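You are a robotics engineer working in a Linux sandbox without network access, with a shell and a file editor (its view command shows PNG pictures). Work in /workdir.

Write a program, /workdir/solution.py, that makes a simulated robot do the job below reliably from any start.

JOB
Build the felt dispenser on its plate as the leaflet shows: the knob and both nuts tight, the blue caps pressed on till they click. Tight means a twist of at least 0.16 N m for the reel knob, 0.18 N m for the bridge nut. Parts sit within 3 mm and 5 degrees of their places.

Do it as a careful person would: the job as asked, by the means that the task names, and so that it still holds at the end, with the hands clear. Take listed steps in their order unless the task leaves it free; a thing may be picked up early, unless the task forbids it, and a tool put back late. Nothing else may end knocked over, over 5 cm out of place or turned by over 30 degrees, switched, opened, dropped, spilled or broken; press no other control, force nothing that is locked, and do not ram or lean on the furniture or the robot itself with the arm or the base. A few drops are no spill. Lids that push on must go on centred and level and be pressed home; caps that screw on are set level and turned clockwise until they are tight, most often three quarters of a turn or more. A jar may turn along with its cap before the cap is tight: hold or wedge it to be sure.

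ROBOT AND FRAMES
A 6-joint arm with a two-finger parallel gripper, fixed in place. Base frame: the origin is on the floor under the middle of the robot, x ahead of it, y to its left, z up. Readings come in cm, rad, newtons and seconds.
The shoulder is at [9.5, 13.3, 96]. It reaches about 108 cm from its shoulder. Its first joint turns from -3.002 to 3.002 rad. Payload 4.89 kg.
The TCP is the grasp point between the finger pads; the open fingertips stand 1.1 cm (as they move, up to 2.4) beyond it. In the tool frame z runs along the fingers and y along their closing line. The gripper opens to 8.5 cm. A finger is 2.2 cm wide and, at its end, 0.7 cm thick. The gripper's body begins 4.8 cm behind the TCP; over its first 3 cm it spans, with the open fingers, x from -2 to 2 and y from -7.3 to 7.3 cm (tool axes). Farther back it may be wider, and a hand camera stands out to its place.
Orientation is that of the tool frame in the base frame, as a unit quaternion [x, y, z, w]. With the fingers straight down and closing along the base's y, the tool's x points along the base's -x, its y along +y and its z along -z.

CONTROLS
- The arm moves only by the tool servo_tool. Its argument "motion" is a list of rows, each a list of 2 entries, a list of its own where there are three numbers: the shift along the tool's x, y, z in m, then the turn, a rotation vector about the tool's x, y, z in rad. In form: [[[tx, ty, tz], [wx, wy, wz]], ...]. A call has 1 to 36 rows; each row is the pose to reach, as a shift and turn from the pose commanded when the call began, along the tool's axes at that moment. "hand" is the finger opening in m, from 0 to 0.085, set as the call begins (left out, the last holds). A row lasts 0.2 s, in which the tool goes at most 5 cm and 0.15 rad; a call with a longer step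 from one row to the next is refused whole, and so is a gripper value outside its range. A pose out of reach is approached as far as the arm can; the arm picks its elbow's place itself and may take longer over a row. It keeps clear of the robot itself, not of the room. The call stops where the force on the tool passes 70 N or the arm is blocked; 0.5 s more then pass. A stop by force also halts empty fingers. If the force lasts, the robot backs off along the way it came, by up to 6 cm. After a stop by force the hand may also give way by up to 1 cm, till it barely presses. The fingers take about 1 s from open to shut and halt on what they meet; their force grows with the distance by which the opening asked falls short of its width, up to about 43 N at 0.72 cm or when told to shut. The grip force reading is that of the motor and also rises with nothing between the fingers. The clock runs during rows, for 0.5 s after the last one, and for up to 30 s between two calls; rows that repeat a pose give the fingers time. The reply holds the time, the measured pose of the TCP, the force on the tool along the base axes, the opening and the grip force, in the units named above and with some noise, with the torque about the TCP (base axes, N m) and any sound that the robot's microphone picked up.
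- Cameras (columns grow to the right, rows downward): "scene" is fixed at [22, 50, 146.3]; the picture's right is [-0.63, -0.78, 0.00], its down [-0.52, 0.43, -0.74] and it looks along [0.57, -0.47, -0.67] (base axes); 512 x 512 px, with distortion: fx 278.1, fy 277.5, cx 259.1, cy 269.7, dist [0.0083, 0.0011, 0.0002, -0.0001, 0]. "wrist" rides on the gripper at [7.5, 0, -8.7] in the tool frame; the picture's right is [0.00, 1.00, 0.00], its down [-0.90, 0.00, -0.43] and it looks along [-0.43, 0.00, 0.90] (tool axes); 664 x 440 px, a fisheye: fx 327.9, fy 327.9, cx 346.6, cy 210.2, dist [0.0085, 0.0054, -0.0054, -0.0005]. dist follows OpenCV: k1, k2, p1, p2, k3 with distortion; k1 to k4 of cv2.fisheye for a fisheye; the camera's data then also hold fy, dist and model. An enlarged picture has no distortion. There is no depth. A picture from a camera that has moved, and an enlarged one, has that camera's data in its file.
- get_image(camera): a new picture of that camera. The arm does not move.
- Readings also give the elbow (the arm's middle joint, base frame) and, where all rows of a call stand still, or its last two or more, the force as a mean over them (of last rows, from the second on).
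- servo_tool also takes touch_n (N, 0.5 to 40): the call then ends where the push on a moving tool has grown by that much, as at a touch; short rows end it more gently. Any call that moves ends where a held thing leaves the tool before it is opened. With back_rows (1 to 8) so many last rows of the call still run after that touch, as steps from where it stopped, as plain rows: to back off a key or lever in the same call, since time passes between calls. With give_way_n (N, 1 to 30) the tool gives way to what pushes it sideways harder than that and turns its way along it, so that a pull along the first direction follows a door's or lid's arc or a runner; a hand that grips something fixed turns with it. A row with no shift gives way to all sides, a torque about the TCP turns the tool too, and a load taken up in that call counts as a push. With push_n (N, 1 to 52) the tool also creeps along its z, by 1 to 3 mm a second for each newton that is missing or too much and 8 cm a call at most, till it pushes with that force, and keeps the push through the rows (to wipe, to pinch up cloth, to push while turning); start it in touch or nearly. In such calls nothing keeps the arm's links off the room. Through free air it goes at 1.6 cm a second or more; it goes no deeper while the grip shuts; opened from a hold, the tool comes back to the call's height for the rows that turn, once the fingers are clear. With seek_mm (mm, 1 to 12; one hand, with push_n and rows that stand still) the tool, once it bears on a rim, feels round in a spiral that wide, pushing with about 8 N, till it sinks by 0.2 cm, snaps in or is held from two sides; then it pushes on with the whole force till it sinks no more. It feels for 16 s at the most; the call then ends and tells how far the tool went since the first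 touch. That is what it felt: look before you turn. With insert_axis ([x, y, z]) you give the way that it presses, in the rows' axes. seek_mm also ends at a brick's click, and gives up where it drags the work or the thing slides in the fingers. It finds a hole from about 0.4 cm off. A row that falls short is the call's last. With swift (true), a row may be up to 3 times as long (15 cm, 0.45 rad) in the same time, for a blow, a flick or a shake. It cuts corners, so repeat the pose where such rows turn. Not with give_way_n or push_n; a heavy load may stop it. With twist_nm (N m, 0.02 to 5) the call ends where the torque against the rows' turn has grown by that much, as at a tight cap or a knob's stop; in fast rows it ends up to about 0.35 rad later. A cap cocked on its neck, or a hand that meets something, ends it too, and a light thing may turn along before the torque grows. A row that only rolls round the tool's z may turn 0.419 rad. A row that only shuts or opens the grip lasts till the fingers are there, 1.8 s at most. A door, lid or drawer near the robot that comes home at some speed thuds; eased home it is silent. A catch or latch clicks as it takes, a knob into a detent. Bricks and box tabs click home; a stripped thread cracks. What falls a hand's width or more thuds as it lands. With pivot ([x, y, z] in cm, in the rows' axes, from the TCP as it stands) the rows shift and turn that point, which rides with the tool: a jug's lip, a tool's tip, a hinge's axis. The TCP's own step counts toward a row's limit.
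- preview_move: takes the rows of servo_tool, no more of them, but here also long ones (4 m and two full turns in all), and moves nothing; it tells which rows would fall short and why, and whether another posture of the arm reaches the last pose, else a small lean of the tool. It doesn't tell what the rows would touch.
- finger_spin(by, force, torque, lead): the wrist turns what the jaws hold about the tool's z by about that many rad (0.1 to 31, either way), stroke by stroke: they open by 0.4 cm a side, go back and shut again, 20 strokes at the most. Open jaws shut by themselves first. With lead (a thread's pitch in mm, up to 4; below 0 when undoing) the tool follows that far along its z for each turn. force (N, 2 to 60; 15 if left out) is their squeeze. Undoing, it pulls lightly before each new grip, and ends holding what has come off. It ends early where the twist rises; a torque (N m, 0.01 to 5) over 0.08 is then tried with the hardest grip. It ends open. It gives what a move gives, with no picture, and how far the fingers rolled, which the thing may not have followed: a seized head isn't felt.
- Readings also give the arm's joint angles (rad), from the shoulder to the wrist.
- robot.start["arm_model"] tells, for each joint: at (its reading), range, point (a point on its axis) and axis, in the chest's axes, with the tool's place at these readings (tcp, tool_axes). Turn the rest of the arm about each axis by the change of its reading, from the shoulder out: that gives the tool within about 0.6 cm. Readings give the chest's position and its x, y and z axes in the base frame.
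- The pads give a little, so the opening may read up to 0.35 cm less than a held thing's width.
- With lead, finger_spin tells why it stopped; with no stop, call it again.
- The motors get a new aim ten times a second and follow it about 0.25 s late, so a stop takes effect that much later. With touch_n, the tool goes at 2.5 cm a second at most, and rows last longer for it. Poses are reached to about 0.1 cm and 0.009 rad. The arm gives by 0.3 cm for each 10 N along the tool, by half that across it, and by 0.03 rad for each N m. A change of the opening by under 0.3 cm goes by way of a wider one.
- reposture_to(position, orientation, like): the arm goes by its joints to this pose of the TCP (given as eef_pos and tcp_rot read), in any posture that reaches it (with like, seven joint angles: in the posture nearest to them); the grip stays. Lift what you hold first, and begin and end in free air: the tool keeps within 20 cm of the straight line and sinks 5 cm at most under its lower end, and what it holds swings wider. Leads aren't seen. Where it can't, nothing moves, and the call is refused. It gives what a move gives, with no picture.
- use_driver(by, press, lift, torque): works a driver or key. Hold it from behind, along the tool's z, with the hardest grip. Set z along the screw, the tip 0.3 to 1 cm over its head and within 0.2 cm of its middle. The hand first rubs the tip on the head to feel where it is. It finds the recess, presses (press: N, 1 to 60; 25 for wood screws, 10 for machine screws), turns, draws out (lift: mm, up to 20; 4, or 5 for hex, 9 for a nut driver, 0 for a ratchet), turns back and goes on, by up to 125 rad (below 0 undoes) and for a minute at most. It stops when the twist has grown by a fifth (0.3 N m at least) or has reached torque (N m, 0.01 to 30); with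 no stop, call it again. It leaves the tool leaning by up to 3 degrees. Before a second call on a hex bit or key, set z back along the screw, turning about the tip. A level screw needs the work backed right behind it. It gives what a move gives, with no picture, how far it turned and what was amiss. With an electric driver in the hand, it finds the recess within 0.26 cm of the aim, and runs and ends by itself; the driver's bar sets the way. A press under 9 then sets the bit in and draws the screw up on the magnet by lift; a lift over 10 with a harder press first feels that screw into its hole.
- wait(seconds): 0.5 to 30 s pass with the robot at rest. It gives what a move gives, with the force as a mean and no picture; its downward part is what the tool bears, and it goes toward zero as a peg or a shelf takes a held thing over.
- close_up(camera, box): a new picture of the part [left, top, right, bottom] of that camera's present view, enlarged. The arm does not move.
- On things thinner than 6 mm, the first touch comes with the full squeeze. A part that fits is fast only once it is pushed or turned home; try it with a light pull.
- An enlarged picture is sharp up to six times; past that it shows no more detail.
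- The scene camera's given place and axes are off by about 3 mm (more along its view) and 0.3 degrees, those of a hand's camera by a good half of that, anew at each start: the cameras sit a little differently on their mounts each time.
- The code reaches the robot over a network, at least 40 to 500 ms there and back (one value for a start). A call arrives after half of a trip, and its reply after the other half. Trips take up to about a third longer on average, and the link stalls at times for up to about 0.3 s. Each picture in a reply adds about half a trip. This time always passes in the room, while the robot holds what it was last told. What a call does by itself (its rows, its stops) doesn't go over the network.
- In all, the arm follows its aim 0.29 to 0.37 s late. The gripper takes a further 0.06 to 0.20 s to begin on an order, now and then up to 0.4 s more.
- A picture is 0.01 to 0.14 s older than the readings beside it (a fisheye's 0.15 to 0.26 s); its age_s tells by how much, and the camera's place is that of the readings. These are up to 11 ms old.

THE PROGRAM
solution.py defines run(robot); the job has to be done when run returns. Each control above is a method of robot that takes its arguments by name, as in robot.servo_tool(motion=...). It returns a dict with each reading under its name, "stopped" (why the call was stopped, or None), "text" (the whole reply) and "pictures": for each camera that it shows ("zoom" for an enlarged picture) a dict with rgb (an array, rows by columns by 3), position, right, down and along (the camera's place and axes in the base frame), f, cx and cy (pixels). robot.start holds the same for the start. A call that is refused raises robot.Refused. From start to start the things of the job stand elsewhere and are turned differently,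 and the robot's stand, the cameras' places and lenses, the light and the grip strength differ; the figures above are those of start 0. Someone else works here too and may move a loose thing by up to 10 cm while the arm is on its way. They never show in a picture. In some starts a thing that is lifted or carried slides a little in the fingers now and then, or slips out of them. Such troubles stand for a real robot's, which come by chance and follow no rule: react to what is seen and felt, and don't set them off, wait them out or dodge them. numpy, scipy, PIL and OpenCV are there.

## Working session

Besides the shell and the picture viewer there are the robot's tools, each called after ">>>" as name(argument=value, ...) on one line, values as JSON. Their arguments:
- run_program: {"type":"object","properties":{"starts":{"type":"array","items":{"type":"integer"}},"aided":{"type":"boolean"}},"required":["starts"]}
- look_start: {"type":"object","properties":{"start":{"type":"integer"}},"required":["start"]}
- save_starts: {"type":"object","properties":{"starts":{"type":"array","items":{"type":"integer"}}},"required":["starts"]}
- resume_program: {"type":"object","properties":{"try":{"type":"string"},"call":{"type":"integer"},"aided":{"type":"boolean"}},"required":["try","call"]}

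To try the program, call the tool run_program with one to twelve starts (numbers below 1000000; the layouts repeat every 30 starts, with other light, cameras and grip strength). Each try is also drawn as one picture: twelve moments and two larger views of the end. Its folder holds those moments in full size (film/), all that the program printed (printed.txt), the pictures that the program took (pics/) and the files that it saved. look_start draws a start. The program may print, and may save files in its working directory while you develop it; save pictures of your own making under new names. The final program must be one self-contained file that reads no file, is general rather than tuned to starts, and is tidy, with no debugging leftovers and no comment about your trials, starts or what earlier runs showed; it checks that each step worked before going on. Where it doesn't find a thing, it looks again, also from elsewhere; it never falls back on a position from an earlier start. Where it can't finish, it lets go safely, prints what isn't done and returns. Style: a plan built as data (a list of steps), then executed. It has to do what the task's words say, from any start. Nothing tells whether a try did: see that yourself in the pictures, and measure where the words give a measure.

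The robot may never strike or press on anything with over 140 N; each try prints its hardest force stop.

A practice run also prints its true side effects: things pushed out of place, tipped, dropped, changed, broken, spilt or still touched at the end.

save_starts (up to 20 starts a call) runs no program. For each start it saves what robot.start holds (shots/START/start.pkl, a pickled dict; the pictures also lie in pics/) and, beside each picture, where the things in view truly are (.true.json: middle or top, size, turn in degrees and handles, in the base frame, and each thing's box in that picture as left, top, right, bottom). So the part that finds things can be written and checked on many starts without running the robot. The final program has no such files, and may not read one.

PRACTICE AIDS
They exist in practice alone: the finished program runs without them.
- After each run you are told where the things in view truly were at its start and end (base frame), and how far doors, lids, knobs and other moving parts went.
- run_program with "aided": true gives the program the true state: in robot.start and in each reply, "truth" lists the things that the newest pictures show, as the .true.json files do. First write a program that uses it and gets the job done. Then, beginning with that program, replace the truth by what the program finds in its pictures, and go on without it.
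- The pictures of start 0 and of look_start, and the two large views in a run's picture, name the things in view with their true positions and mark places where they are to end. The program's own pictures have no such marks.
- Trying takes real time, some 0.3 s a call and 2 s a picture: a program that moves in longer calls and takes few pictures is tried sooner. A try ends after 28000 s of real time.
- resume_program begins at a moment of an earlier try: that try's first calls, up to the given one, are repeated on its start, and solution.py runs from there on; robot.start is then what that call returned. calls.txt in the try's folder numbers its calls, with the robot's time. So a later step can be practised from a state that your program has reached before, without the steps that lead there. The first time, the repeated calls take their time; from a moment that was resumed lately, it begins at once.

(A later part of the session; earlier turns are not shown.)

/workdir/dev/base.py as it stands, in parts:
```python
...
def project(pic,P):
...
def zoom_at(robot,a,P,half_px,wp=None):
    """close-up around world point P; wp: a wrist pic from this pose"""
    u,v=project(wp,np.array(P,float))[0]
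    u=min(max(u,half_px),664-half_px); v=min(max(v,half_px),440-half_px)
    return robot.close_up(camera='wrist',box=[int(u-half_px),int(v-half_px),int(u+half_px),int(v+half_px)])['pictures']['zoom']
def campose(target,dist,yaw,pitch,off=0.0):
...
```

View /workdir/pics/a.png

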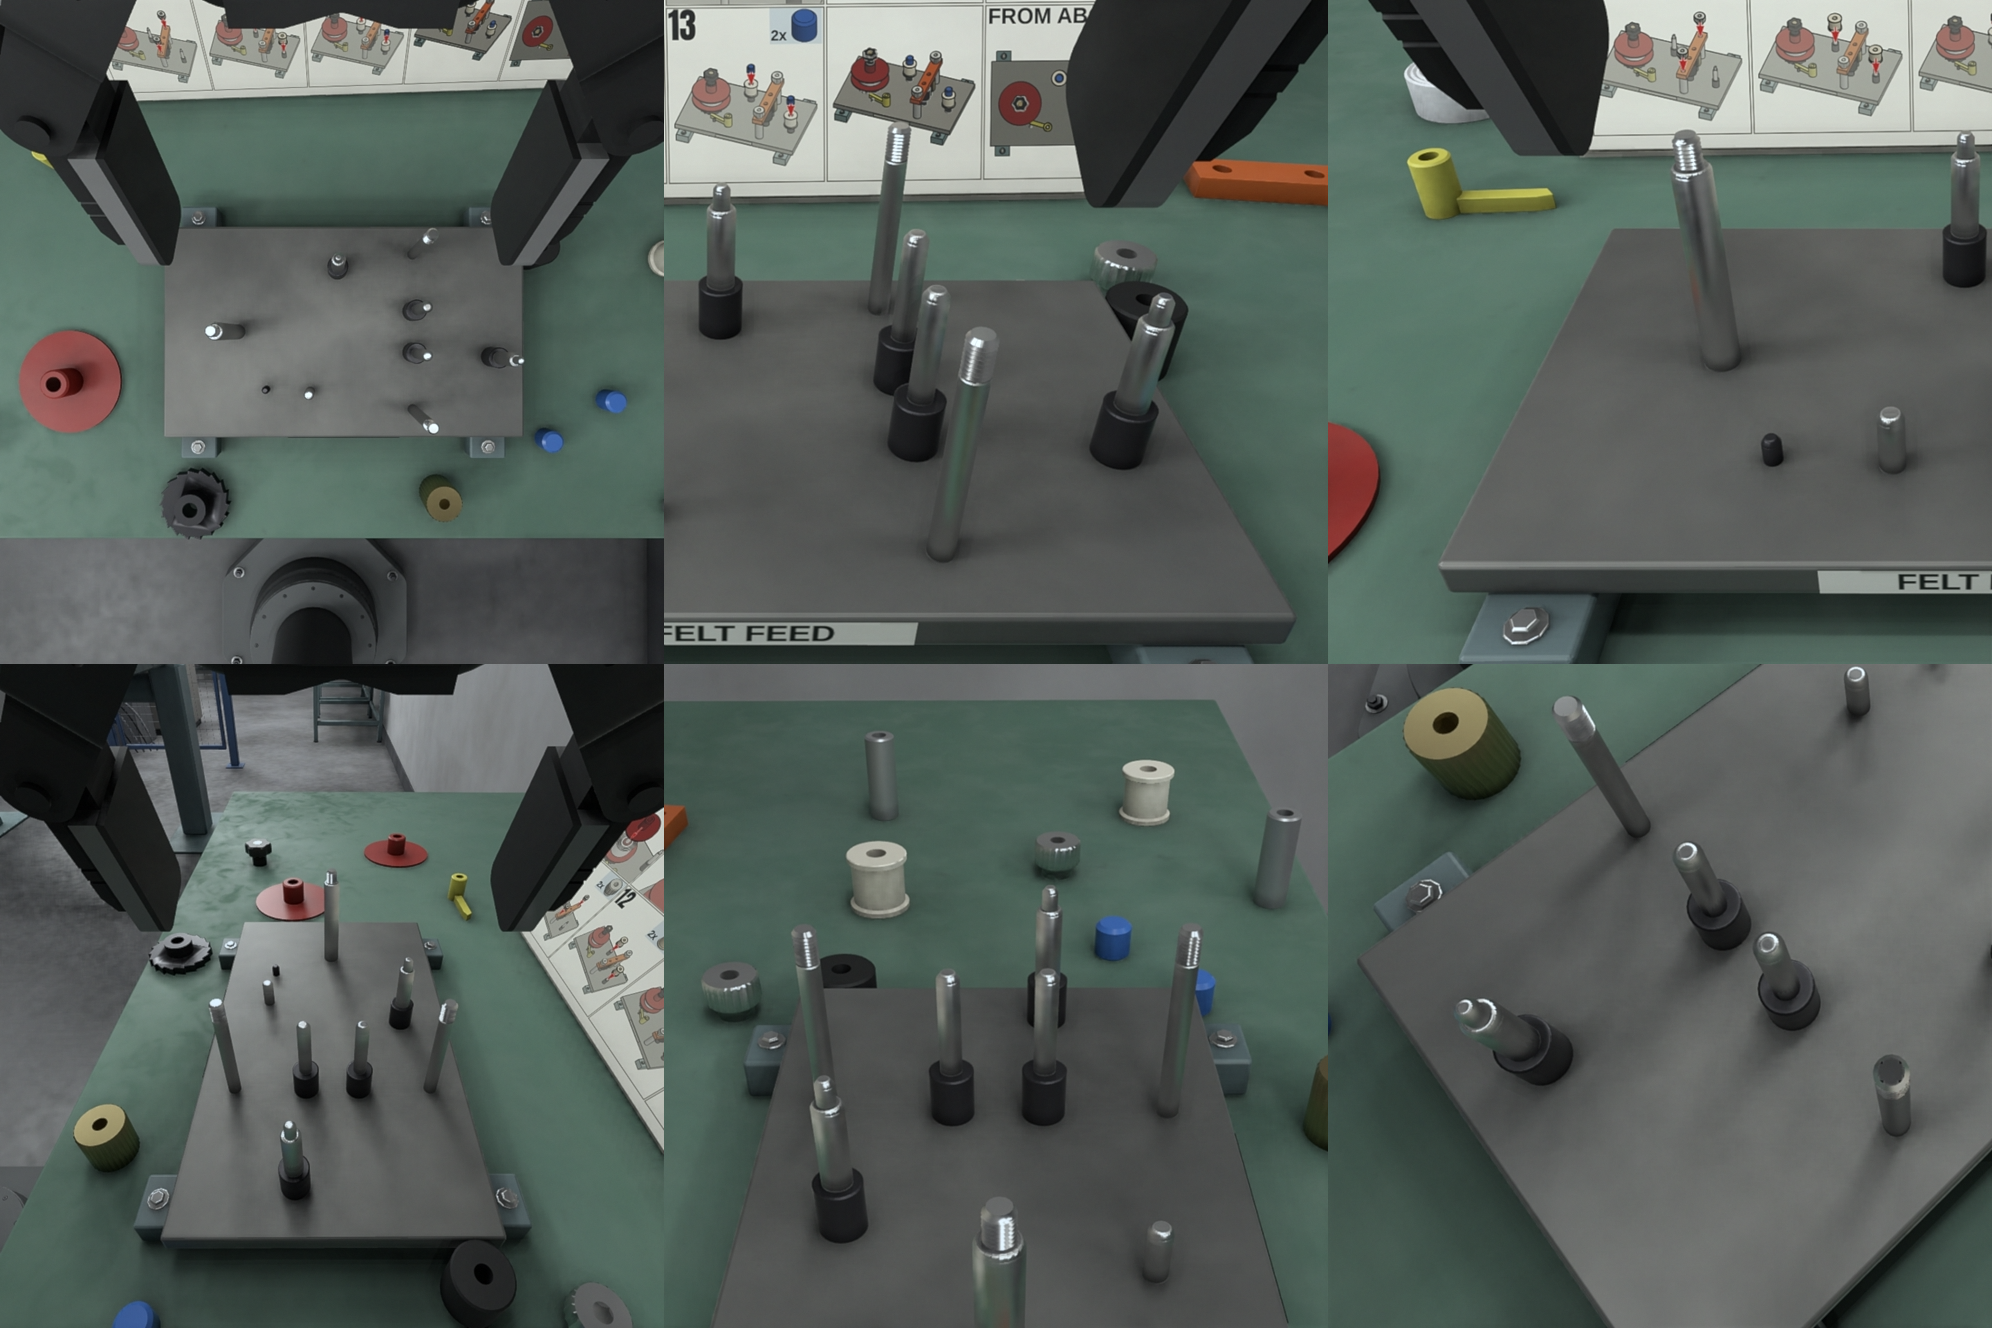

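```bash
cd /workdir; cat > dev/tri.py <<'E'
import pickle,numpy as np,sys
sys.path.insert(0,'dev'); from base import *
L=pickle.load(open('runs/006_start0/log.pkl','rb'))
V=[L[i]['z'][j] for i,j in [(0,0),(2,1),(2,2),(4,0),(9,1),(5,1)]]
def ray(k,x,y):
    z=V[k]; u=663-(x-(k%3)*664); v=663-(y-(k//3)*664)
    d=z['along']+z['right']*(u-z['cx'])/z['f']+z['down']*(v-z['cy'])/z['f']
    return z['position'],d/np.linalg.norm(d)
def tri(obs):
    A=np.zeros((3,3));b=np.zeros(3)
    R=[ray(*o) for o in obs]
    for p,d in R:
        M=np.eye(3)-np.outer(d,d);A+=M;b+=M@p
    X=np.linalg.solve(A,b)
    return X.round(2),[round(float(np.linalg.norm(np.cross(X-p,d))),2) for p,d in R]
for n,o in dict(
 spindle=[(0,212,330),(2,1686,135),(3,331,874),(4,998,1207)],
 stop=[(0,266,390),(2,1771,437),(3,276,967)],
 pin=[(0,309,395),(2,1890,411),(4,1161,1226),(5,1856,674)],
 g1=[(0,337,259),(1,722,187),(4,825,1080)],
 g2=[(0,518,361),(1,1163,297),(4,1050,889),(5,1466,1007)],
 rs=[(0,431,236),(1,899,127),(4,803,930),(5,1891,1070)],
 fs=[(0,433,428),(1,981,332),(4,1190,929),(5,1567,708)],
 ra=[(0,428,307),(1,917,233),(4,948,972),(5,1769,944)],
 fa=[(0,427,356),(1,937,289),(4,1047,972),(5,1688,853)],
 FL=[(0,165,436),(2,1441,565),(3,244,922)],BL=[(0,165,227),(2,1613,229),(3,418,922)],
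 FR=[(0,521,436),(1,1295,615),(3,163,1239),(5,1358,960)],BR=[(0,521,227),(3,504,1239),(4,799,988)]).items(): print(n,*tri(o))
E
python3 dev/tri.py
```

```text
spindle [69.    3.44 84.84] [0.08, 0.15, 0.18, 0.09]
stop [64.42  1.11 77.6 ] [0.21, 0.07, 0.2]
pin [64.14 -2.29 78.81] [0.2, 0.07, 0.09, 0.24]
g1 [73.86 -4.52 82.57] [0.07, 0.05, 0.06]
g2 [ 66.95 -16.82  82.56] [0.1, 0.09, 0.06, 0.17]
rs [ 75.19 -10.49  84.17] [0.18, 0.06, 0.02, 0.22]
fs [ 62.75 -10.52  84.22] [0.17, 0.08, 0.09, 0.19]
ra [ 70.63 -10.55  82.61] [0.19, 0.04, 0.09, 0.26]
fa [ 67.32 -10.53  82.61] [0.17, 0.07, 0.07, 0.24]
FL [60.52  9.4  76.69] [0.16, 0.02, 0.17]
BL [77.58  9.5  76.59] [0.18, 0.04, 0.21]
FR [ 60.61 -19.53  76.69] [0.23, 0.09, 0.17, 0.12]
BR [ 77.51 -19.58  76.69] [0.12, 0.09, 0.04]
```

```bash
cd /workdir; cat > dev/c1.py <<'E'
import pickle,numpy as np,sys,cv2
sys.path.insert(0,'dev'); from base import *
tiles=[]
for i in range(30):
    s=pickle.load(open(f'shots/{i}/start.pkl','rb')); p=s['pictures']['scene']
    xs,ys=np.meshgrid(np.arange(130,-30,-0.8),np.arange(120,-120,-0.8),indexing='ij')
    P=np.c_[xs.ravel(),ys.ravel(),np.full(xs.size,74.)]
    uv=project(p,P); uv[(P-p['position'])@p['along']<5]=-10
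    uv=uv.reshape(*xs.shape,2).astype(np.float32)
    o=cv2.remap(p['rgb'],uv[...,0],uv[...,1],cv2.INTER_LINEAR)
    f=np.log(o.astype(float)+6); g=f[...,1]-(f[...,0]+f[...,2])/2
    m=(g>0.1)&(f[...,1]-f[...,0]>0.08)
    print(i,np.round(np.median(o[m],0)),round(np.median(g[m]),3),np.round(np.percentile(g[~m&(o.sum(2)>60)],[5,50,95]),3),m.sum()*.64)
    o=o.copy(); cs,_=cv2.findContours(m.astype(np.uint8),cv2.RETR_LIST,cv2.CHAIN_APPROX_NONE); cv2.drawContours(o,cs,-1,(255,0,255),1)
    cv2.putText(o,str(i),(5,20),0,0.7,(255,255,0),2)
    tiles.append(o)
W=np.vstack([np.hstack(tiles[r*6:r*6+6]) for r in range(5)])
cv2.imwrite('pics/a.png',W[...,::-1])
E
python3 dev/c1.py
```

```text
0 [ 88. 106.  89.] 0.164 [-0.019  0.001  0.05 ] 5953.92
1 [82. 99. 83.] 0.169 [-0.009  0.011  0.049] 6004.4800000000005
2 [83. 97. 81.] 0.159 [-0.024 -0.004  0.068] 6766.72
3 [84. 95. 78.] 0.147 [-0.027 -0.011  0.062] 6096.64
4 [79. 96. 84.] 0.152 [-0.028 -0.009  0.042] 6675.84
5 [ 88. 117. 109.] 0.174 [-0.005  0.01   0.056] 6879.360000000001
6 [112. 133. 109.] 0.181 [0.001 0.015 0.057] 6985.6
7 [ 99. 116. 100.] 0.141 [-0.04  -0.025  0.033] 6859.52
8 [ 89. 107.  91.] 0.164 [-0.016  0.001  0.05 ] 6959.360000000001
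9 [101. 124. 112.] 0.151 [-0.026 -0.011  0.037] 5782.400000000001
10 [ 84. 105.  96.] 0.148 [-0.029 -0.01   0.039] 5525.12
11 [78. 91. 77.] 0.148 [-0.031 -0.012  0.036] 6800.64
12 [ 88. 107.  90.] 0.17 [-0.009  0.01   0.043] 6983.04
13 [84. 93. 75.] 0.148 [-0.032 -0.014  0.126] 4562.56
14 [ 83. 101.  89.] 0.156 [-0.026 -0.006  0.061] 6882.56
15 [100. 118. 102.] 0.157 [-0.026 -0.007  0.048] 6756.4800000000005
16 [ 81. 100.  89.] 0.154 [-0.025 -0.005  0.047] 6849.92
17 [ 99. 121. 109.] 0.15 [-0.03  -0.016  0.045] 6814.08
18 [ 92. 115. 100.] 0.175 [-0.008  0.01   0.039] 6572.16
19 [ 90. 109.  92.] 0.177 [-0.004  0.014  0.048] 7056.0
20 [ 84. 107.  98.] 0.157 [-0.027 -0.009  0.054] 6844.8
21 [ 85. 103.  87.] 0.172 [-0.01   0.007  0.058] 7164.8
22 [ 81. 101.  88.] 0.169 [-0.012  0.005  0.059] 7052.16
23 [ 83. 102.  88.] 0.164 [-0.017  0.001  0.047] 6167.68
24 [ 78. 102.  93.] 0.173 [-0.01   0.007  0.049] 7052.8
25 [ 89. 108.  94.] 0.155 [-0.026 -0.008  0.031] 6712.32
26 [115. 141. 122.] 0.168 [-0.012  0.003  0.046] 6744.96
27 [ 83. 104.  95.] 0.15 [-0.032 -0.014  0.032] 6205.4400000000005
28 [ 81. 105.  95.] 0.172 [-0.013  0.005  0.048] 6962.56
29 [ 95. 117. 104.] 0.159 [-0.023 -0.004  0.049] 6967.68
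```

View /workdir/pics/a.png

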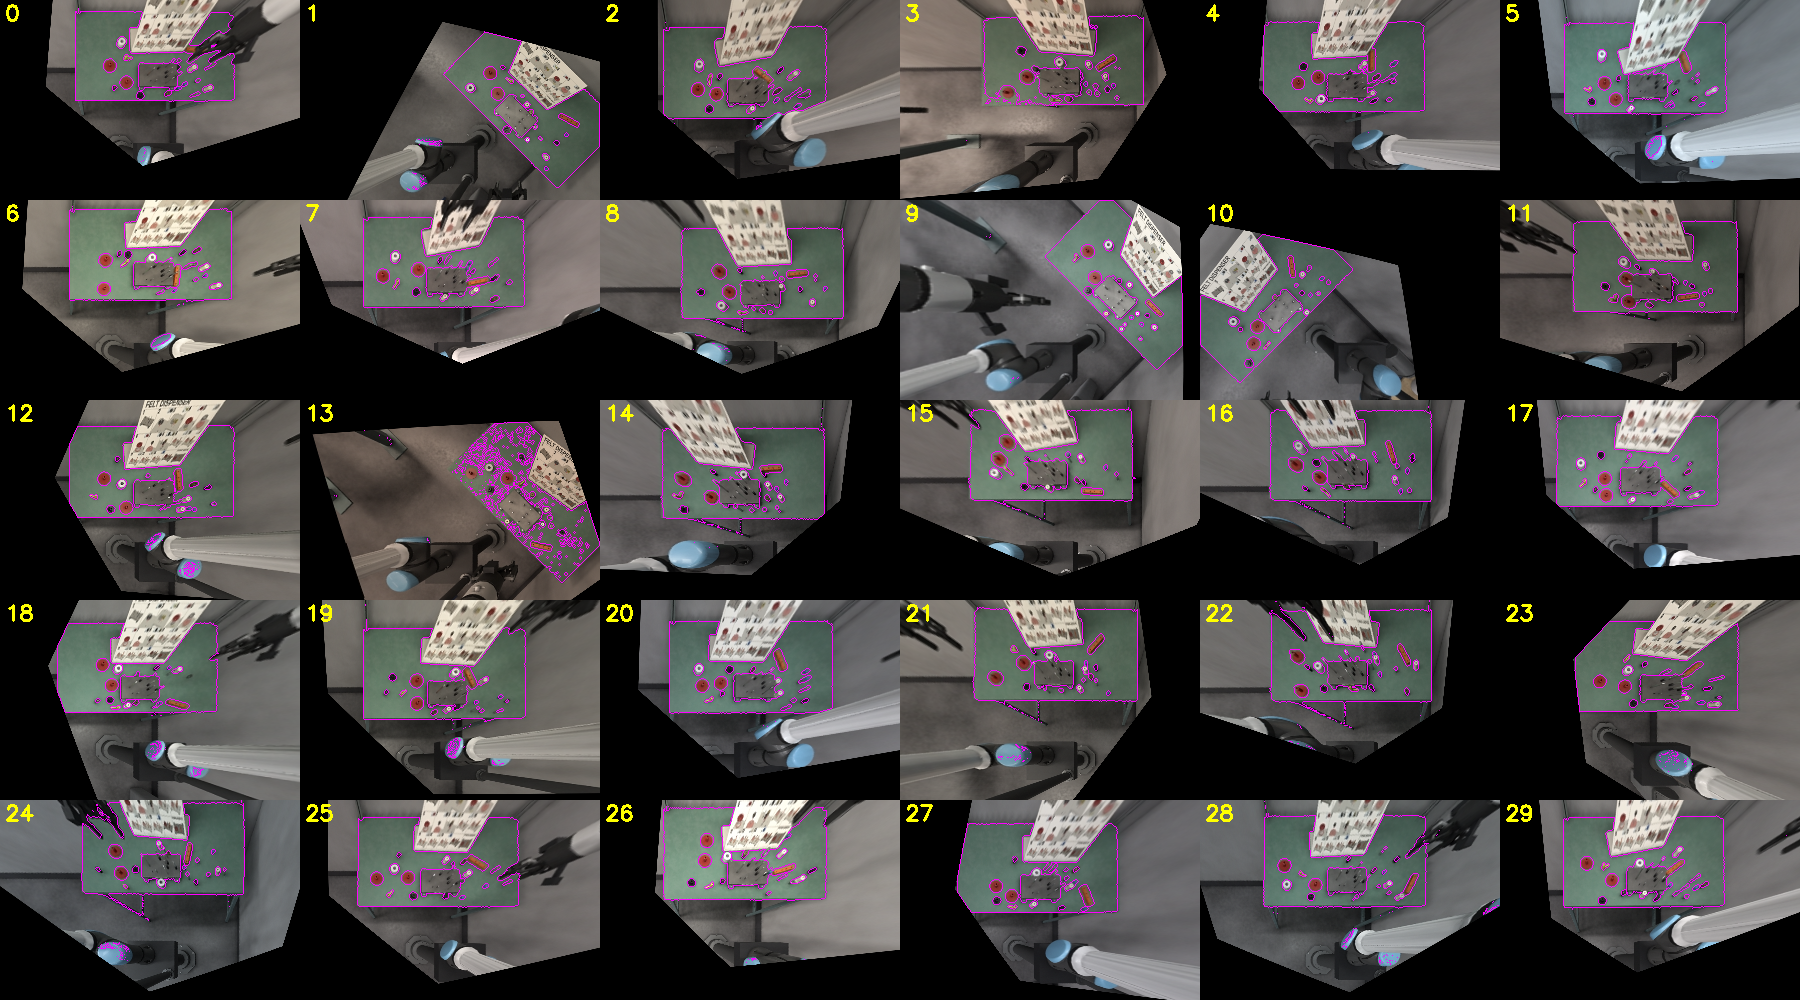

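```bash
cd /workdir; mkdir -p src; cat > src/10_vision.py <<'E'
# --------------------------------------------------------------------------
# Pictures and edge fitting
# --------------------------------------------------------------------------

def unit(v):
    return v / np.maximum(np.linalg.norm(v, axis=-1, keepdims=True), 1e-12)


def wrap(angle, period=2 * np.pi):
    return (angle + period / 2) % period - period / 2


def rot_z(angle):
    return Rotation.from_euler("z", angle).as_matrix()


def rot_of(vector):
    return Rotation.from_rotvec(vector).as_matrix()


class Pose:
    """A rigid placement: position p (cm) and rotation matrix R."""

    def __init__(self, p, R=None):
        self.p = np.array(p, float)
        self.R = np.eye(3) if R is None else np.array(R, float)

    def __call__(self, points):
        return np.asarray(points, float) @ self.R.T + self.p

    def __mul__(self, other):
        return Pose(self(other.p), self.R @ other.R)

    def inv(self):
        return Pose(-self.R.T @ self.p, self.R.T)

    def nudged(self, step):
        """Shifted by step[:3] and turned by step[3:], both in its own axes."""
        return self * Pose(step[:3], rot_of(step[3:]))

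    def shifted(self, by):
        return Pose(self.p + by, self.R)

    @property
    def yaw(self):
        return float(np.arctan2(self.R[1, 0], self.R[0, 0]))

    @property
    def tilt(self):
        return float(np.arccos(np.clip(self.R[2, 2], -1, 1)))


class View:
    """A picture with its camera; `mount` corrects the camera's given place."""

    def __init__(self, picture, mount=None):
        self.picture = picture
        self.rgb = np.asarray(picture["rgb"])
        axes = np.array([picture["right"], picture["down"], picture["along"]], float).T
        self.given = Pose(picture["position"], Rotation.from_matrix(axes).as_matrix())
        self.camera = self.given if mount is None else self.given * mount
        self.f = float(picture["f"])
        self.log = np.log(cv2.GaussianBlur(self.rgb.astype(np.float32), (0, 0), 0.8) + 10)

    def project(self, points, camera=None):
        camera = camera or self.camera
        x, y, z = np.moveaxis((np.asarray(points, float) - camera.p) @ camera.R, -1, 0)
        k = self.picture.get("dist")
        if self.picture.get("model") == "fisheye":
            r = np.hypot(x, y) + 1e-9
            t = np.arctan2(r, z)
            gain = t * (1 + k[0] * t**2 + k[1] * t**4 + k[2] * t**6 + k[3] * t**8) / r
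        else:
            gain = 1 / np.maximum(z, 1e-3)
            if k is not None:
                r2 = np.minimum((x * x + y * y) * gain**2, 9.0)
                gain = gain * (1 + k[0] * r2 + k[1] * r2**2)
        return np.stack([x * gain * self.f + self.picture["cx"],
                         y * gain * self.picture.get("fy", self.f) + self.picture["cy"]], -1)

    def inside(self, uv, margin=1.0):
        size = np.array(self.rgb.shape[1::-1]) - 1
        return np.all((uv >= margin) & (uv <= size - margin), -1)

    def px_per_cm(self, point):
        return self.f / max((np.asarray(point) - self.camera.p) @ self.camera.R[:, 2], 1.0)


def sample(image, uv):
    """Bilinear values of an image at pixel places of any shape."""
    flat = np.clip(uv.reshape(-1, 2), -5, 5000).astype(np.float32)
    count = len(flat)
    grid = np.zeros((-(-max(count, 1) // 1024) * 1024, 2), np.float32)
    grid[:count] = flat
    out = cv2.remap(image, grid.reshape(-1, 1024, 2), None, cv2.INTER_LINEAR,
                    borderMode=cv2.BORDER_REPLICATE)
    return out.reshape((-1,) + image.shape[2:])[:count].reshape(uv.shape[:-1] + image.shape[2:])


def rim(eye, r, z, half=0, at=(0, 0), count=36):
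    """Points and tangents of a level circle: all, its near (1) or its far (-1) half."""
    facing = np.arctan2(eye[1] - at[1], eye[0] - at[0])
    if half:
        t = facing + (half < 0) * np.pi + np.linspace(-1.3, 1.3, count // 2)
    else:
        t = facing + np.arange(count) * 2 * np.pi / count
    c, s = np.cos(t), np.sin(t)
    return np.c_[at[0] + r * c, at[1] + r * s, z + 0 * t, -s, c, 0 * t]


def flanks(eye, r, z0, z1, at=(0, 0), count=8):
    """Points and tangents of the two outlines of an upright cylinder."""
    away = np.hypot(eye[0] - at[0], eye[1] - at[1])
    if away < 2 * r + 0.12 * (eye[2] - z1):
        return np.zeros((0, 6))
    facing = np.arctan2(eye[1] - at[1], eye[0] - at[0])
    side = np.repeat([1.0, -1.0], count)
    t = facing + side * np.arccos(r / away)
    z = np.tile(np.linspace(z0, z1, count), 2)
    return np.c_[at[0] + r * np.cos(t), at[1] + r * np.sin(t), z, 0 * t, 0 * t, side]


def line(a, b, count):
    a, b = np.array(a, float), np.array(b, float)
    t = (np.arange(count)[:, None] + 0.5) / count
    return np.c_[a + t * (b - a), np.tile(unit(b - a), (count, 1))]


def find_edges(view, points, tangents, reach):
    """Across each model edge: its pixel, its normal, and the picture's edges along that."""
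    uv = view.project(points)
    along = unit(view.project(points + 0.01 * tangents) - uv)
    normal = np.c_[along[:, 1], -along[:, 0]]
    steps = np.arange(-int(reach) - 2, int(reach) + 3.0)
    grid = (uv[:, None, None] + steps[None, :, None, None] * normal[:, None, None]
            + np.array([-2.0, 0.0, 2.0])[None, None, :, None] * along[:, None, None])
    colour = sample(view.log, grid).mean(2)
    slope = (colour[:, 2:] - colour[:, :-2]) / 2
    grey = slope.mean(-1, keepdims=True)
    strength = np.sqrt(grey[..., 0]**2 + 3 * ((slope - grey)**2).sum(-1))
    left, mid, right = strength[:, :-2], strength[:, 1:-1], strength[:, 2:]
    peak = (mid > left) & (mid >= right) & view.inside(grid[:, 2:-2, 1], 3)
    place = steps[2:-2] + 0.5 * (left - right) / np.minimum(left - 2 * mid + right, -1e-6)
    weight = peak * np.clip((mid - 0.008) / 0.05, 0, 1) * np.sqrt(mid / (mid.max(1, keepdims=True) + 1e-6))
    return uv, normal, np.where(peak, place, 0), weight


def settle(jacobian, place, weight, scale, prior, start, spreads):
    """The step that lays model edges on picture edges, with ever stricter matching."""
    step = np.zeros(jacobian.shape[1])
    for spread in spreads:
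        sigma = np.maximum(spread * scale, 0.9)
        for _ in range(3):
            near = weight * np.exp(-0.5 * ((place - (jacobian @ step)[:, None]) / sigma[:, None])**2)
            total = near.sum(1)
            aim = (near * place).sum(1) / (total + 1e-9)
            w = total / (total + 0.1) / sigma**2
            normal = jacobian.T @ (jacobian * w[:, None]) + np.diag(prior**-2.0)
            step = np.linalg.solve(normal, jacobian.T @ (w * aim) - start / prior**2)
    return step, np.minimum(near.max(1) * 2, 1)


def pixel_jacobian(view, points, normal, pose, of_camera=False):
    """How far edge points move across their edges for each nudge of the object or camera."""
    base = view.project(pose(points))
    columns = []
    for nudge in np.eye(6) * 1e-4:
        moved = (view.project(pose(points), view.camera.nudged(nudge)) if of_camera
                 else view.project(pose.nudged(nudge)(points)))
        columns.append(((moved - base) * normal).sum(1) / 1e-4)
    return np.array(columns).T
E
cat > dev/lib.py <<'E'
import glob,numpy as np,cv2,pickle
from scipy.spatial.transform import Rotation
from scipy import ndimage
for _f in sorted(glob.glob('/workdir/src/*.py')): exec(compile(open(_f).read(),_f,'exec'))
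def overlay(view,pts,col=(255,0,255),img=None,s=1):
    im=(cv2.resize(view.rgb,None,fx=s,fy=s,interpolation=cv2.INTER_CUBIC) if img is None else img)
    for u,v in view.project(pts):
        if abs(u)<3000 and abs(v)<3000: cv2.circle(im,(int(((u+.5)*s-.5)*16),int(((v+.5)*s-.5)*16)),12,col,-1,cv2.LINE_AA,4)
    return im
def save(ims,cols,name='/workdir/pics/a.png',flip=False):
    h=max(i.shape[0] for i in ims); w=max(i.shape[1] for i in ims); rows=-(-len(ims)//cols)
    W=np.zeros((rows*h,cols*w,3),np.uint8)
    for k,i in enumerate(ims):
        if flip: i=i[::-1,::-1]
        W[k//cols*h:k//cols*h+i.shape[0],k%cols*w:k%cols*w+i.shape[1]]=i
    cv2.imwrite(name,W[...,::-1])
E
cat > dev/ba.py <<'E'
import sys; sys.path.insert(0,'dev'); from lib import *
L=pickle.load(open('runs/006_start0/log.pkl','rb'))
G=dict(hw=14.5,hd=8.5,th=0.8,spx=-8.5,spy=0,stx=-6.15,sty=-4.63,px=-2.76,py=-4.9,g1x=-.5,g1y=4.8,g2x=11.8,g2y=-2.1,rsx=5.5,rsy=6.2,fsx=5.5,fsy=-6.2,rax=5.5,ray=1.65,fax=5.5,fay=-1.65,
 rc=0.8,hc=1.9,ra=0.4,rg=.5,rs=.4,rsp=.6,rp=.4,rst=.3)
K=list(G)
def model(eye,g):
    E=[]
    w,d=g['hw'],g['hd']
    C=[(-w,-d),(w,-d),(w,d),(-w,d)]
    for i in range(4):
        a,b=np.array(C[i]),np.array(C[(i+1)%4]); n=np.array([b[1]-a[1],a[0]-b[0]])
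        if (eye[:2]-a)@n<0: E.append(line([*a,0],[*b,0],30))
    for n in('g1','g2','ra','fa'):
        at=(g[n+'x'],g[n+'y'])
        E+=[flanks(eye,g['rc'],.2,g['hc']-.2,at,6),rim(eye,g['rc'],0,1,at,20),rim(eye,g['rc'],g['hc'],-1,at,20),flanks(eye,g['ra'] if n[1]=='a' else g['rg'],2.9,4.7,at,5)]
    for n in('rs','fs'): E.append(flanks(eye,g['rs'],.5,6,(g[n+'x'],g[n+'y']),12))
    E.append(flanks(eye,g['rsp'],.5,6.5,(g['spx'],g['spy']),14))
    E.append(flanks(eye,g['rp'],.2,1.6,(g['px'],g['py']),6))
    E.append(flanks(eye,g['rst'],.1,.6,(g['stx'],g['sty']),4))
    return np.vstack(E)
pose=Pose([69.05,-5.05,76.68],rot_z(-np.pi/2)); mount=Pose([0,0,0])
pics=[z for l in L for z in l['z']]
for it,(sp,geo) in enumerate([([.2,.1],0),([.1,.05],0),([.08,.05],1),([.05,.02],1),([.03,.01],1),([.01,.01],1)]):
    J=[];PL=[];WT=[];SC=[]
    for p in pics:
        v=View(p,mount); eye=pose.inv()(v.camera.p); E=model(eye,G)
        uv,n,pl,wt=find_edges(v,pose(E[:,:3]),E[:,3:]@pose.R.T,12)
        cols=[]
        for k in K:
            g=dict(G); g[k]+=1e-4; E2=model(eye,g)
            cols.append(((v.project(pose(E2[:,:3]))-uv)*n).sum(1)/1e-4 if len(E2)==len(E) else 0*uv[:,0])
        J.append(np.c_[pixel_jacobian(v,E[:,:3],n,pose),pixel_jacobian(v,E[:,:3],n,pose,True),np.array(cols).T]); PL.append(pl);WT.append(wt);SC.append(np.full(len(E),v.px_per_cm(pose.p)))
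    prior=np.r_[[1,1,1,1e-6,1e-6,.1],[.3]*3,[.01]*3,[.1 if geo else 1e-6]*len(K)]
    st,hit=settle(np.vstack(J),np.vstack(PL),np.vstack(WT),np.concatenate(SC),prior,0*prior,sp)
    pose=pose.nudged(st[:6]); mount=mount.nudged(st[6:12])
    for k,d in zip(K,st[12:]): G[k]+=d
    print(pose.p.round(3),round(pose.yaw,4),mount.p.round(3),Rotation.from_matrix(mount.R).as_rotvec().round(4),hit.mean())
print({k:round(float(v),3) for k,v in G.items()})
pickle.dump((pose.p,pose.R,mount.p,mount.R,G),open('dev/ba0.pkl','wb'))
ims=[]
for i,j in [(0,1),(2,1),(2,2),(4,1),(9,1),(5,2)]:
    v=View(L[i]['z'][j],mount); ims.append(overlay(v,pose(model(pose.inv()(v.camera.p),G)[:,:3])))
save(ims,3,flip=True)
E
time python3 dev/ba.py
```

```text
[69.054 -4.942 76.907] -1.5673 [0.084 0.127 0.066] [-0.0005  0.0018 -0.0013] 0.617346288181791
[69.042 -4.939 76.906] -1.567 [0.08  0.095 0.074] [-0.0015  0.002  -0.0013] 0.5569601893459775
[69.018 -4.904 76.963] -1.5683 [ 0.084 -0.008  0.385] [-0.0042  0.0018 -0.0011] 0.6270874564278168
[69.016 -4.895 76.963] -1.5697 [ 0.106 -0.022  0.459] [-0.0045  0.0009  0.0001] 0.5973905339544694
[69.016 -4.894 76.964] -1.5697 [ 0.107 -0.025  0.447] [-0.0046  0.0009  0.0001] 0.5976929574415913
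[69.016 -4.895 76.963] -1.5696 [ 0.107 -0.025  0.439] [-0.0046  0.0009  0.0001] 0.5977636826140225
{'hw': 14.276, 'hd': 8.35, 'th': 0.8, 'spx': -8.417, 'spy': 0.013, 'stx': -6.117, 'sty': -4.552, 'px': -2.667, 'py': -4.759, 'g1x': -0.464, 'g1y': 4.975, 'g2x': 11.742, 'g2y': -1.979, 'rsx': 5.486, 'rsy': 6.166, 'fsx': 5.489, 'fsy': -6.152, 'rax': 5.491, 'ray': 1.643, 'fax': 5.487, 'fay': -1.635, 'rc': 0.772, 'hc': 1.896, 'ra': 0.393, 'rg': 0.492, 'rs': 0.388, 'rsp': 0.588, 'rp': 0.393, 'rst': 0.276}
real	0m5.007s
user	0m5.744s
sys	0m0.120s
```

View /workdir/pics/a.png

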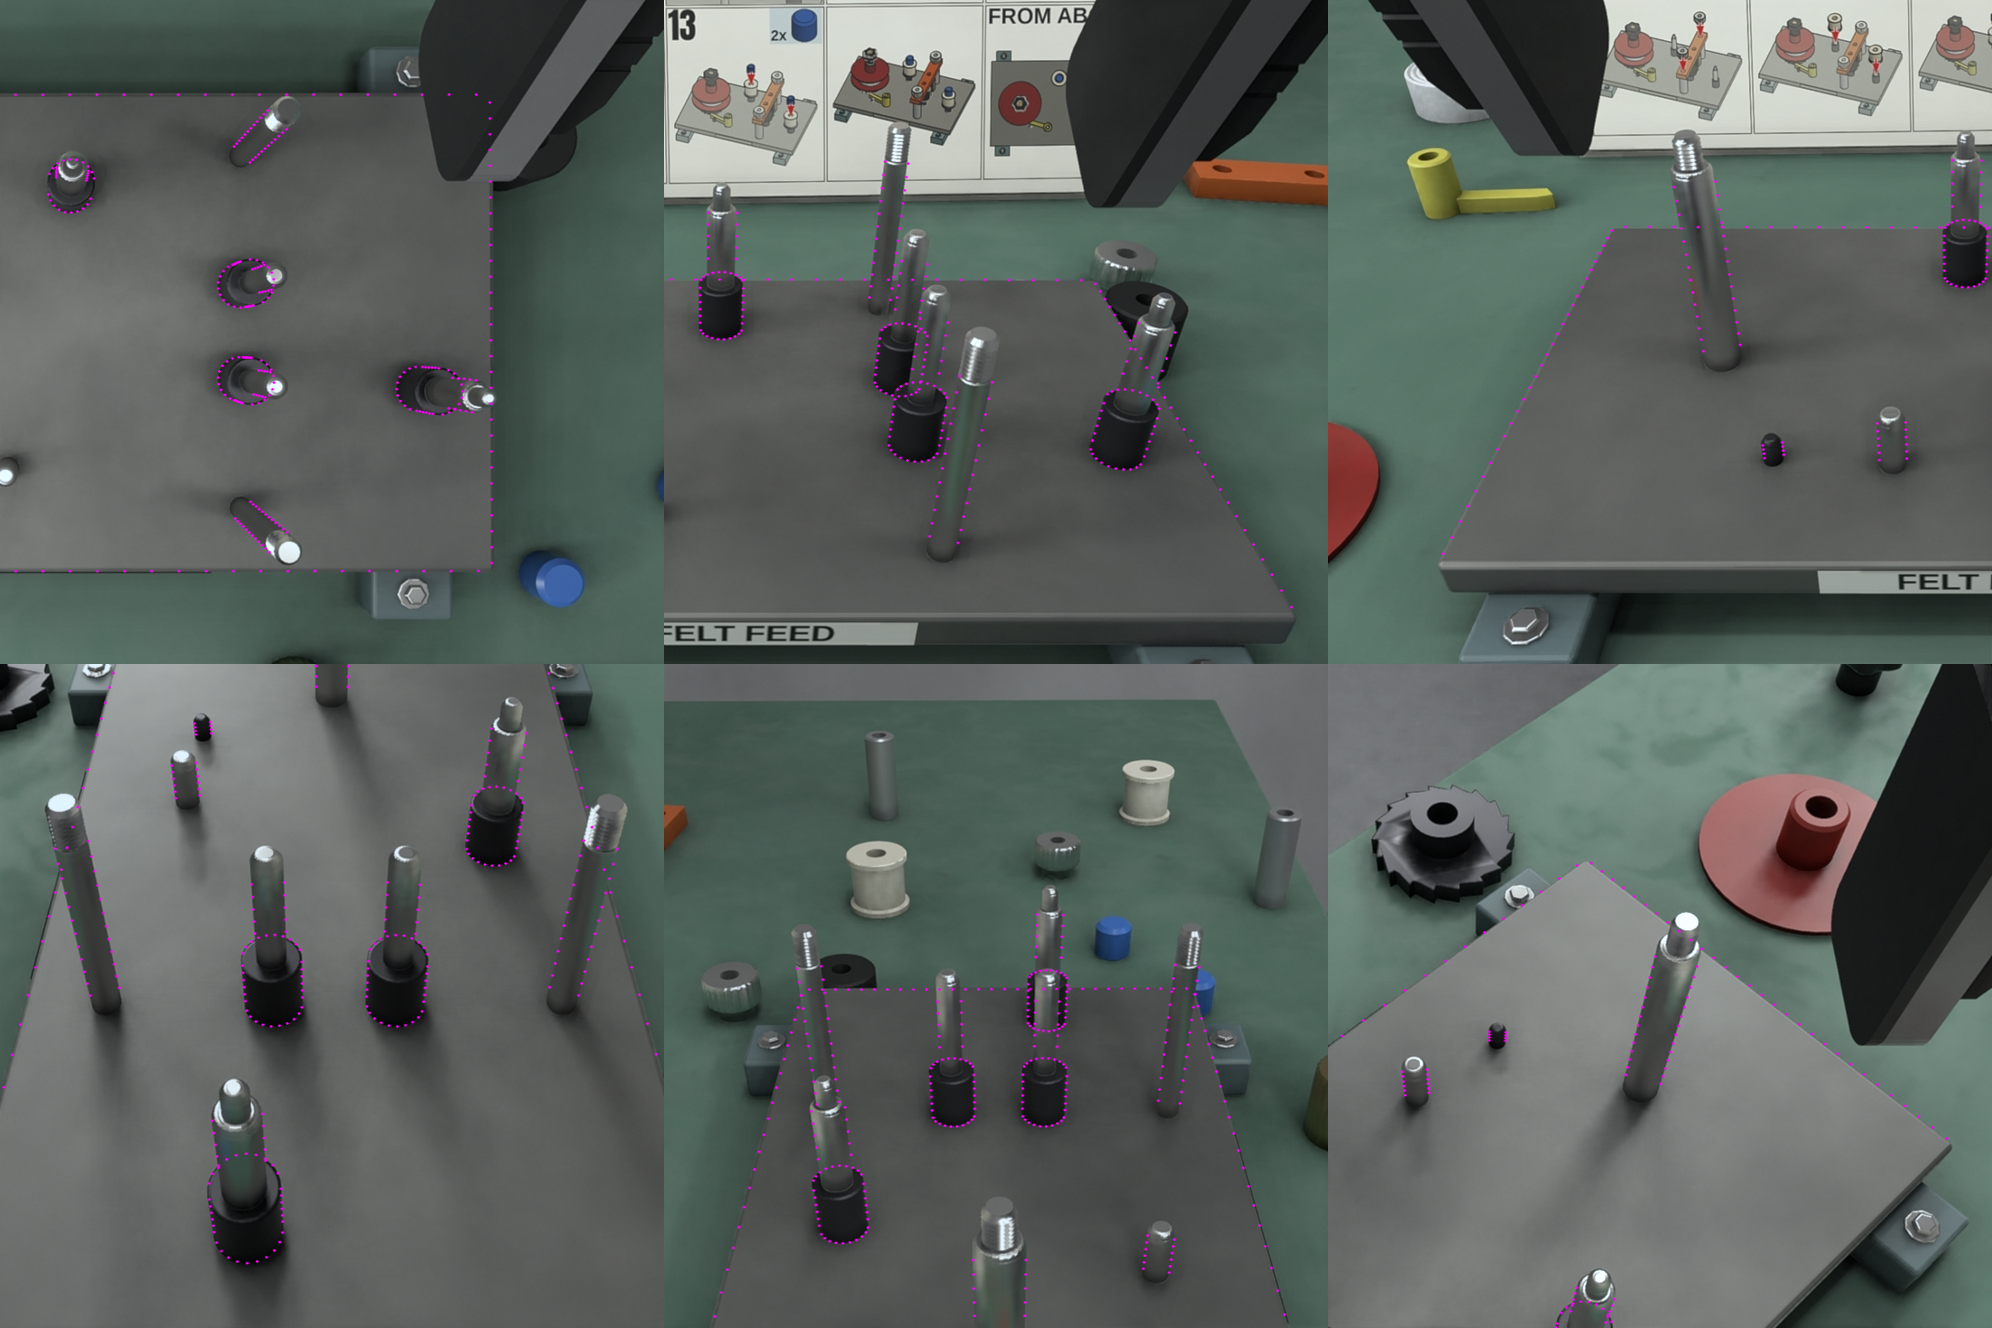

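```bash
cd /workdir; cat > src/20_plate.py <<'E'
# --------------------------------------------------------------------------
# The plate. Its frame: origin in the middle of its top, x to the right and
# y to the back as the leaflet draws it.
# --------------------------------------------------------------------------

BENCH_HEIGHT_GUESS = 74.0
PLATE_HALF = (14.35, 8.4)
PLATE_ABOVE_BENCH = 2.8
COLLAR_RADIUS, COLLAR_HEIGHT = 0.78, 1.9

Post = namedtuple("Post", "at radius height collar")
POSTS = {
    "spindle": Post((-8.5, 0.0), 0.6, 8.1, False),
    "pawl pin": Post((-2.7, -4.8), 0.4, 2.0, False),
    "stop pin": Post((-6.15, -4.58), 0.28, 0.9, False),
    "front axle": Post((5.5, -1.65), 0.4, 5.8, True),
    "rear axle": Post((5.5, 1.65), 0.4, 5.8, True),
    "front stud": Post((5.5, -6.2), 0.4, 7.4, False),
    "rear stud": Post((5.5, 6.2), 0.4, 7.4, False),
    "rear guide axle": Post((-0.5, 5.0), 0.5, 5.8, True),
    "right guide axle": Post((11.8, -2.0), 0.5, 5.8, True),
}


def plate_edges(eye):
    w, d = PLATE_HALF
    corners = np.array([(-w, -d, 0), (w, -d, 0), (w, d, 0), (-w, d, 0)])
    edges = []
    for a, b in zip(corners, np.roll(corners, -1, 0)):
        if np.cross(b - a, eye - a)[2] > 0:
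            edges.append(line(a, b, 20))
    for post in POSTS.values():
        if post.collar:
            edges += [flanks(eye, COLLAR_RADIUS, 0.2, COLLAR_HEIGHT - 0.2, post.at, 6),
                      rim(eye, COLLAR_RADIUS, 0, 1, post.at, 20),
                      rim(eye, COLLAR_RADIUS, COLLAR_HEIGHT, -1, post.at, 12),
                      flanks(eye, post.radius, 2.9, 4.6, post.at, 5)]
        else:
            edges.append(flanks(eye, post.radius, 0.12 * post.height, 0.75 * post.height,
                                post.at, int(3 + post.height)))
    return np.vstack(edges)


def greenness(log):
    return log[..., 1] - (log[..., 0] + log[..., 2]) / 2


def bench_colour(view):
    """The logarithm of the bench's colour in a picture, or None if it shows no bench."""
    log = view.log[::3, ::3].reshape(-1, 3)
    green = log[(abs(greenness(log) - 0.16) < 0.06) & (abs(log[:, 0] - log[:, 2]) < 0.35)]
    return np.median(green, 0) if len(green) > 200 else None


def map_from_above(view, frame, half, cell):
    """A picture laid onto the x-y plane of a frame: colours, what is seen, and the cells' places."""
    x, y = np.meshgrid(np.arange(-half[0], half[0], cell), np.arange(-half[1], half[1], cell))
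    points = frame(np.stack([x, y, 0 * x], -1))
    uv = view.project(points)
    return sample(view.log, uv), view.inside(uv), points


def find_bench(view):
    """The middle of what a picture shows of the green bench top, or None."""
    log, seen, points = map_from_above(view, Pose([0, 0, BENCH_HEIGHT_GUESS]), (130, 130), 1.0)
    green = seen & (greenness(log) > 0.09) & (log[..., 1] - log[..., 0] > 0)
    labels, count = ndimage.label(ndimage.binary_opening(green, iterations=2))
    if not count:
        return None
    sizes = np.bincount(labels.ravel())[1:]
    return points[labels == sizes.argmax() + 1].mean(0) if sizes.max() > 500 else None


def find_plate(view, near):
    """The pose of a plate-sized grey patch with bench all around it, or None."""
    bench = bench_colour(view)
    if bench is None:
        return None
    cell = 0.5
    frame = Pose([near[0], near[1], BENCH_HEIGHT_GUESS + PLATE_ABOVE_BENCH])
    log, seen, points = map_from_above(view, frame, (60, 60), cell)
    log = log - bench
    green = (seen & (greenness(log) > -0.07)).astype(np.float32)
    grey = (seen & (abs(greenness(log) + 0.15) < 0.07) & (abs(log.mean(-1)) < 0.6)).astype(np.float32)
    x, y = np.meshgrid(*[np.arange(-22, 22.1, cell)] * 2)
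    best = (0.0, None)
    for yaw in np.radians(np.arange(0, 180, 2.0)):
        u, v = x * np.cos(yaw) + y * np.sin(yaw), y * np.cos(yaw) - x * np.sin(yaw)
        out = np.maximum(abs(u) - PLATE_HALF[0], abs(v) - PLATE_HALF[1])
        inner, outer = (out < 0).astype(np.float32), ((out > 0) & (out < 3.5)).astype(np.float32)
        score = (cv2.filter2D(grey, -1, inner / inner.sum())
                 * cv2.filter2D(green, -1, outer / outer.sum()))
        if score.max() > best[0]:
            best = (score.max(), Pose(points.reshape(-1, 3)[score.argmax()], rot_z(yaw)))
    return best[1] if best[0] > 0.35 else None


def fit_plate(pictures, plate, mount, spreads, with_mount):
    """Refines the plate's pose, and the hand camera's mount; also gives the share of edges met."""
    views = [View(picture) for picture in pictures]
    prior = np.array([3, 3, 3, 1e-6, 1e-6, 0.2] + ([0.17] * 3 + [0.003] * 3 if with_mount else [1e-6] * 6))
    share = 0.0
    for spread in spreads:
        parts = []
        for view in views:
            view.camera = view.given * mount
            edges = plate_edges(plate.inv()(view.camera.p))
            edges = edges[view.inside(view.project(plate(edges[:, :3])), 3)]
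            if len(edges) < 10:
                continue
            scale = view.px_per_cm(plate.p)
            _, normal, place, weight = find_edges(view, plate(edges[:, :3]), edges[:, 3:] @ plate.R.T,
                                                  max(4, 2.5 * spread * 30))
            jacobian = np.c_[pixel_jacobian(view, edges[:, :3], normal, plate),
                             pixel_jacobian(view, edges[:, :3], normal, plate, of_camera=True)]
            parts.append((jacobian, place, weight, np.full(len(edges), scale)))
        if not parts:
            return plate, mount, 0.0
        start = np.r_[np.zeros(6), mount.p, Rotation.from_matrix(mount.R).as_rotvec()] * with_mount
        step, met = settle(*map(np.concatenate, zip(*parts)), prior, start, [spread, spread / 2])
        plate, mount, share = plate.nudged(step[:6]), mount.nudged(step[6:]), met.mean()
    return plate, mount, share
E
sed -i 's/^from scipy import ndimage/from scipy import ndimage\nfrom collections import namedtuple/' dev/lib.py
cat > dev/c2.py <<'E'
import sys,json; sys.path.insert(0,'dev'); from lib import *
allp=[];PL={}
for i in range(30):
    s=pickle.load(open(f'shots/{i}/start.pkl','rb')); v=View(s['pictures']['scene'])
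    b=find_bench(v); p=find_plate(v,b)
    if p is None: print(i,'none'); continue
    if p.R[:,1]@b<0: p=p*Pose([0,0,0],rot_z(np.pi))
    th={}
    for c in('scene','wrist'):
        for t in json.load(open(f'shots/{i}/pics/000_{c}.true.json'))['things']: th[(t['name'],tuple(t['centre']))]=t
    q=p.inv()(np.array([t['centre'] for t in th.values()]))
    allp+=[(t['name'],*a[:2]) for t,a in zip(th.values(),q)]
    PL[i]=(p.p,p.yaw)
    print(i,b.round(0),p.p.round(1),round(np.degrees(p.yaw)+90),'u',q[:,0].min().round(),q[:,0].max().round(),'v',q[:,1].min().round(),q[:,1].max().round(), 'maxreach',max(np.hypot(*t['centre'][:2]) for t in th.values()).round())
im=np.full((500,1300,3),255,np.uint8)
names=sorted({a[0] for a in allp}); import colorsys
for n,x,y in allp:
    c=[int(200*k) for k in colorsys.hsv_to_rgb(names.index(n)/len(names),1,1)]
    cv2.putText(im,n.split()[0][:2]+n.split()[-1][0],(int(650+x*10)-10,int(320-y*10)+4),0,0.4,c,1)
cv2.rectangle(im,(650-143,320-84),(650+143,320+84),(0,0,0))
cv2.imwrite('pics/a.png',im)
E
time python3 dev/c2.py
```

```text
0 [79.  9. 74.] [67.9 -3.6 76.8] -2 u -36.0 42.0 v -14.0 27.0 maxreach 99.0
1 [ 42. -66.  74.] [ 37.7 -52.6  76.8] -44 u -41.0 45.0 v -13.0 27.0 maxreach 100.0
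2 [71.  7. 74.] [54.4  4.9 76.8] -4 u -38.0 42.0 v -14.0 18.0 maxreach 86.0
3 [ 80. -12.  74.] [ 63.9 -10.   76.8] 2 u -44.0 43.0 v -14.0 26.0 maxreach 92.0
4 [75.  5. 74.] [59.1  4.9 76.8] -2 u -37.0 37.0 v -11.0 22.0 maxreach 85.0
5 [73.  6. 74.] [58.4  4.5 76.8] 4 u -47.0 49.0 v -15.0 28.0 maxreach 93.0
6 [84.  2. 74.] [69.   0.7 76.8] 2 u -37.0 50.0 v -14.0 18.0 maxreach 94.0
7 [79.  6. 74.] [63.5  5.  76.8] -4 u -49.0 39.0 v -12.0 17.0 maxreach 94.0
8 [ 69. -11.  74.] [54.  -9.9 76.8] -2 u -48.0 50.0 v -15.0 17.0 maxreach 84.0
9 [ 65. -56.  74.] [ 52.  -52.6  76.8] -46 u -45.0 37.0 v -14.0 25.0 maxreach 104.0
10 [47. 67. 74.] [41.7 55.4 76.8] 46 u -47.0 41.0 v -15.0 21.0 maxreach 99.0
11 [74. -5. 74.] [58.9 -4.6 76.8] -6 u -38.0 40.0 v -14.0 21.0 maxreach 88.0
12 [73. 36. 74.] [54.7 -0.2 76.8] 4 u -46.0 42.0 v -15.0 27.0 maxreach 84.0
13 [ 53. -62.  74.] [ 41.9 -56.2  76.8] -46 u -48.0 47.0 v -14.0 29.0 maxreach 101.0
14 [69. -0. 74.] [54.1  5.2 76.8] -2 u -48.0 34.0 v -13.0 21.0 maxreach 84.0
15 [83. -5. 74.] [69.  -0.2 76.8] 2 u -42.0 53.0 v -14.0 28.0 maxreach 101.0
16 [83. -5. 74.] [68.5 -0.2 76.8] -2 u -43.0 49.0 v -14.0 20.0 maxreach 98.0
17 [79. 13. 74.] [64.  10.4 76.8] -2 u -45.0 49.0 v -15.0 20.0 maxreach 95.0
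18 [73. 12. 74.] [58.5 10.6 76.8] 2 u -32.0 32.0 v -15.0 21.0 maxreach 87.0
19 [68.  8. 74.] [54.   5.4 76.8] 2 u -46.0 48.0 v -16.0 16.0 maxreach 82.0
20 [73. -1. 74.] [58.9  0.2 76.8] -2 u -42.0 42.0 v -15.0 22.0 maxreach 84.0
21 [83. -7. 74.] [68.9 -4.5 76.8] -2 u -47.0 42.0 v -13.0 26.0 maxreach 100.0
22 [82. -4. 74.] [68.4 -0.4 76.8] -2 u -43.0 52.0 v -12.0 21.0 maxreach 96.0
23 [72. -4. 74.] [59.  -4.1 76.8] -2 u -45.0 48.0 v -14.0 23.0 maxreach 85.0
24 [ 87. -15.  74.] [ 74.8 -10.1  76.8] 2 u -49.0 48.0 v -14.0 17.0 maxreach 101.0
25 [78. 12. 74.] [63.5  9.8 76.8] 2 u -49.0 51.0 v -12.0 23.0 maxreach 95.0
26 [84.  8. 74.] [69.6  4.8 76.8] 2 u -43.0 50.0 v -16.0 28.0 maxreach 103.0
27 [73. 13. 74.] [58.4 10.4 76.8] 2 u -33.0 38.0 v -17.0 23.0 maxreach 86.0
28 [78.  5. 74.] [63.9  4.6 76.8] 2 u -48.0 51.0 v -14.0 22.0 maxreach 94.0
29 [78.  4. 74.] [63.7  5.6 76.8] 4 u -44.0 45.0 v -14.0 21.0 maxreach 95.0
real	0m11.838s
user	0m11.914s
sys	0m0.088s
```

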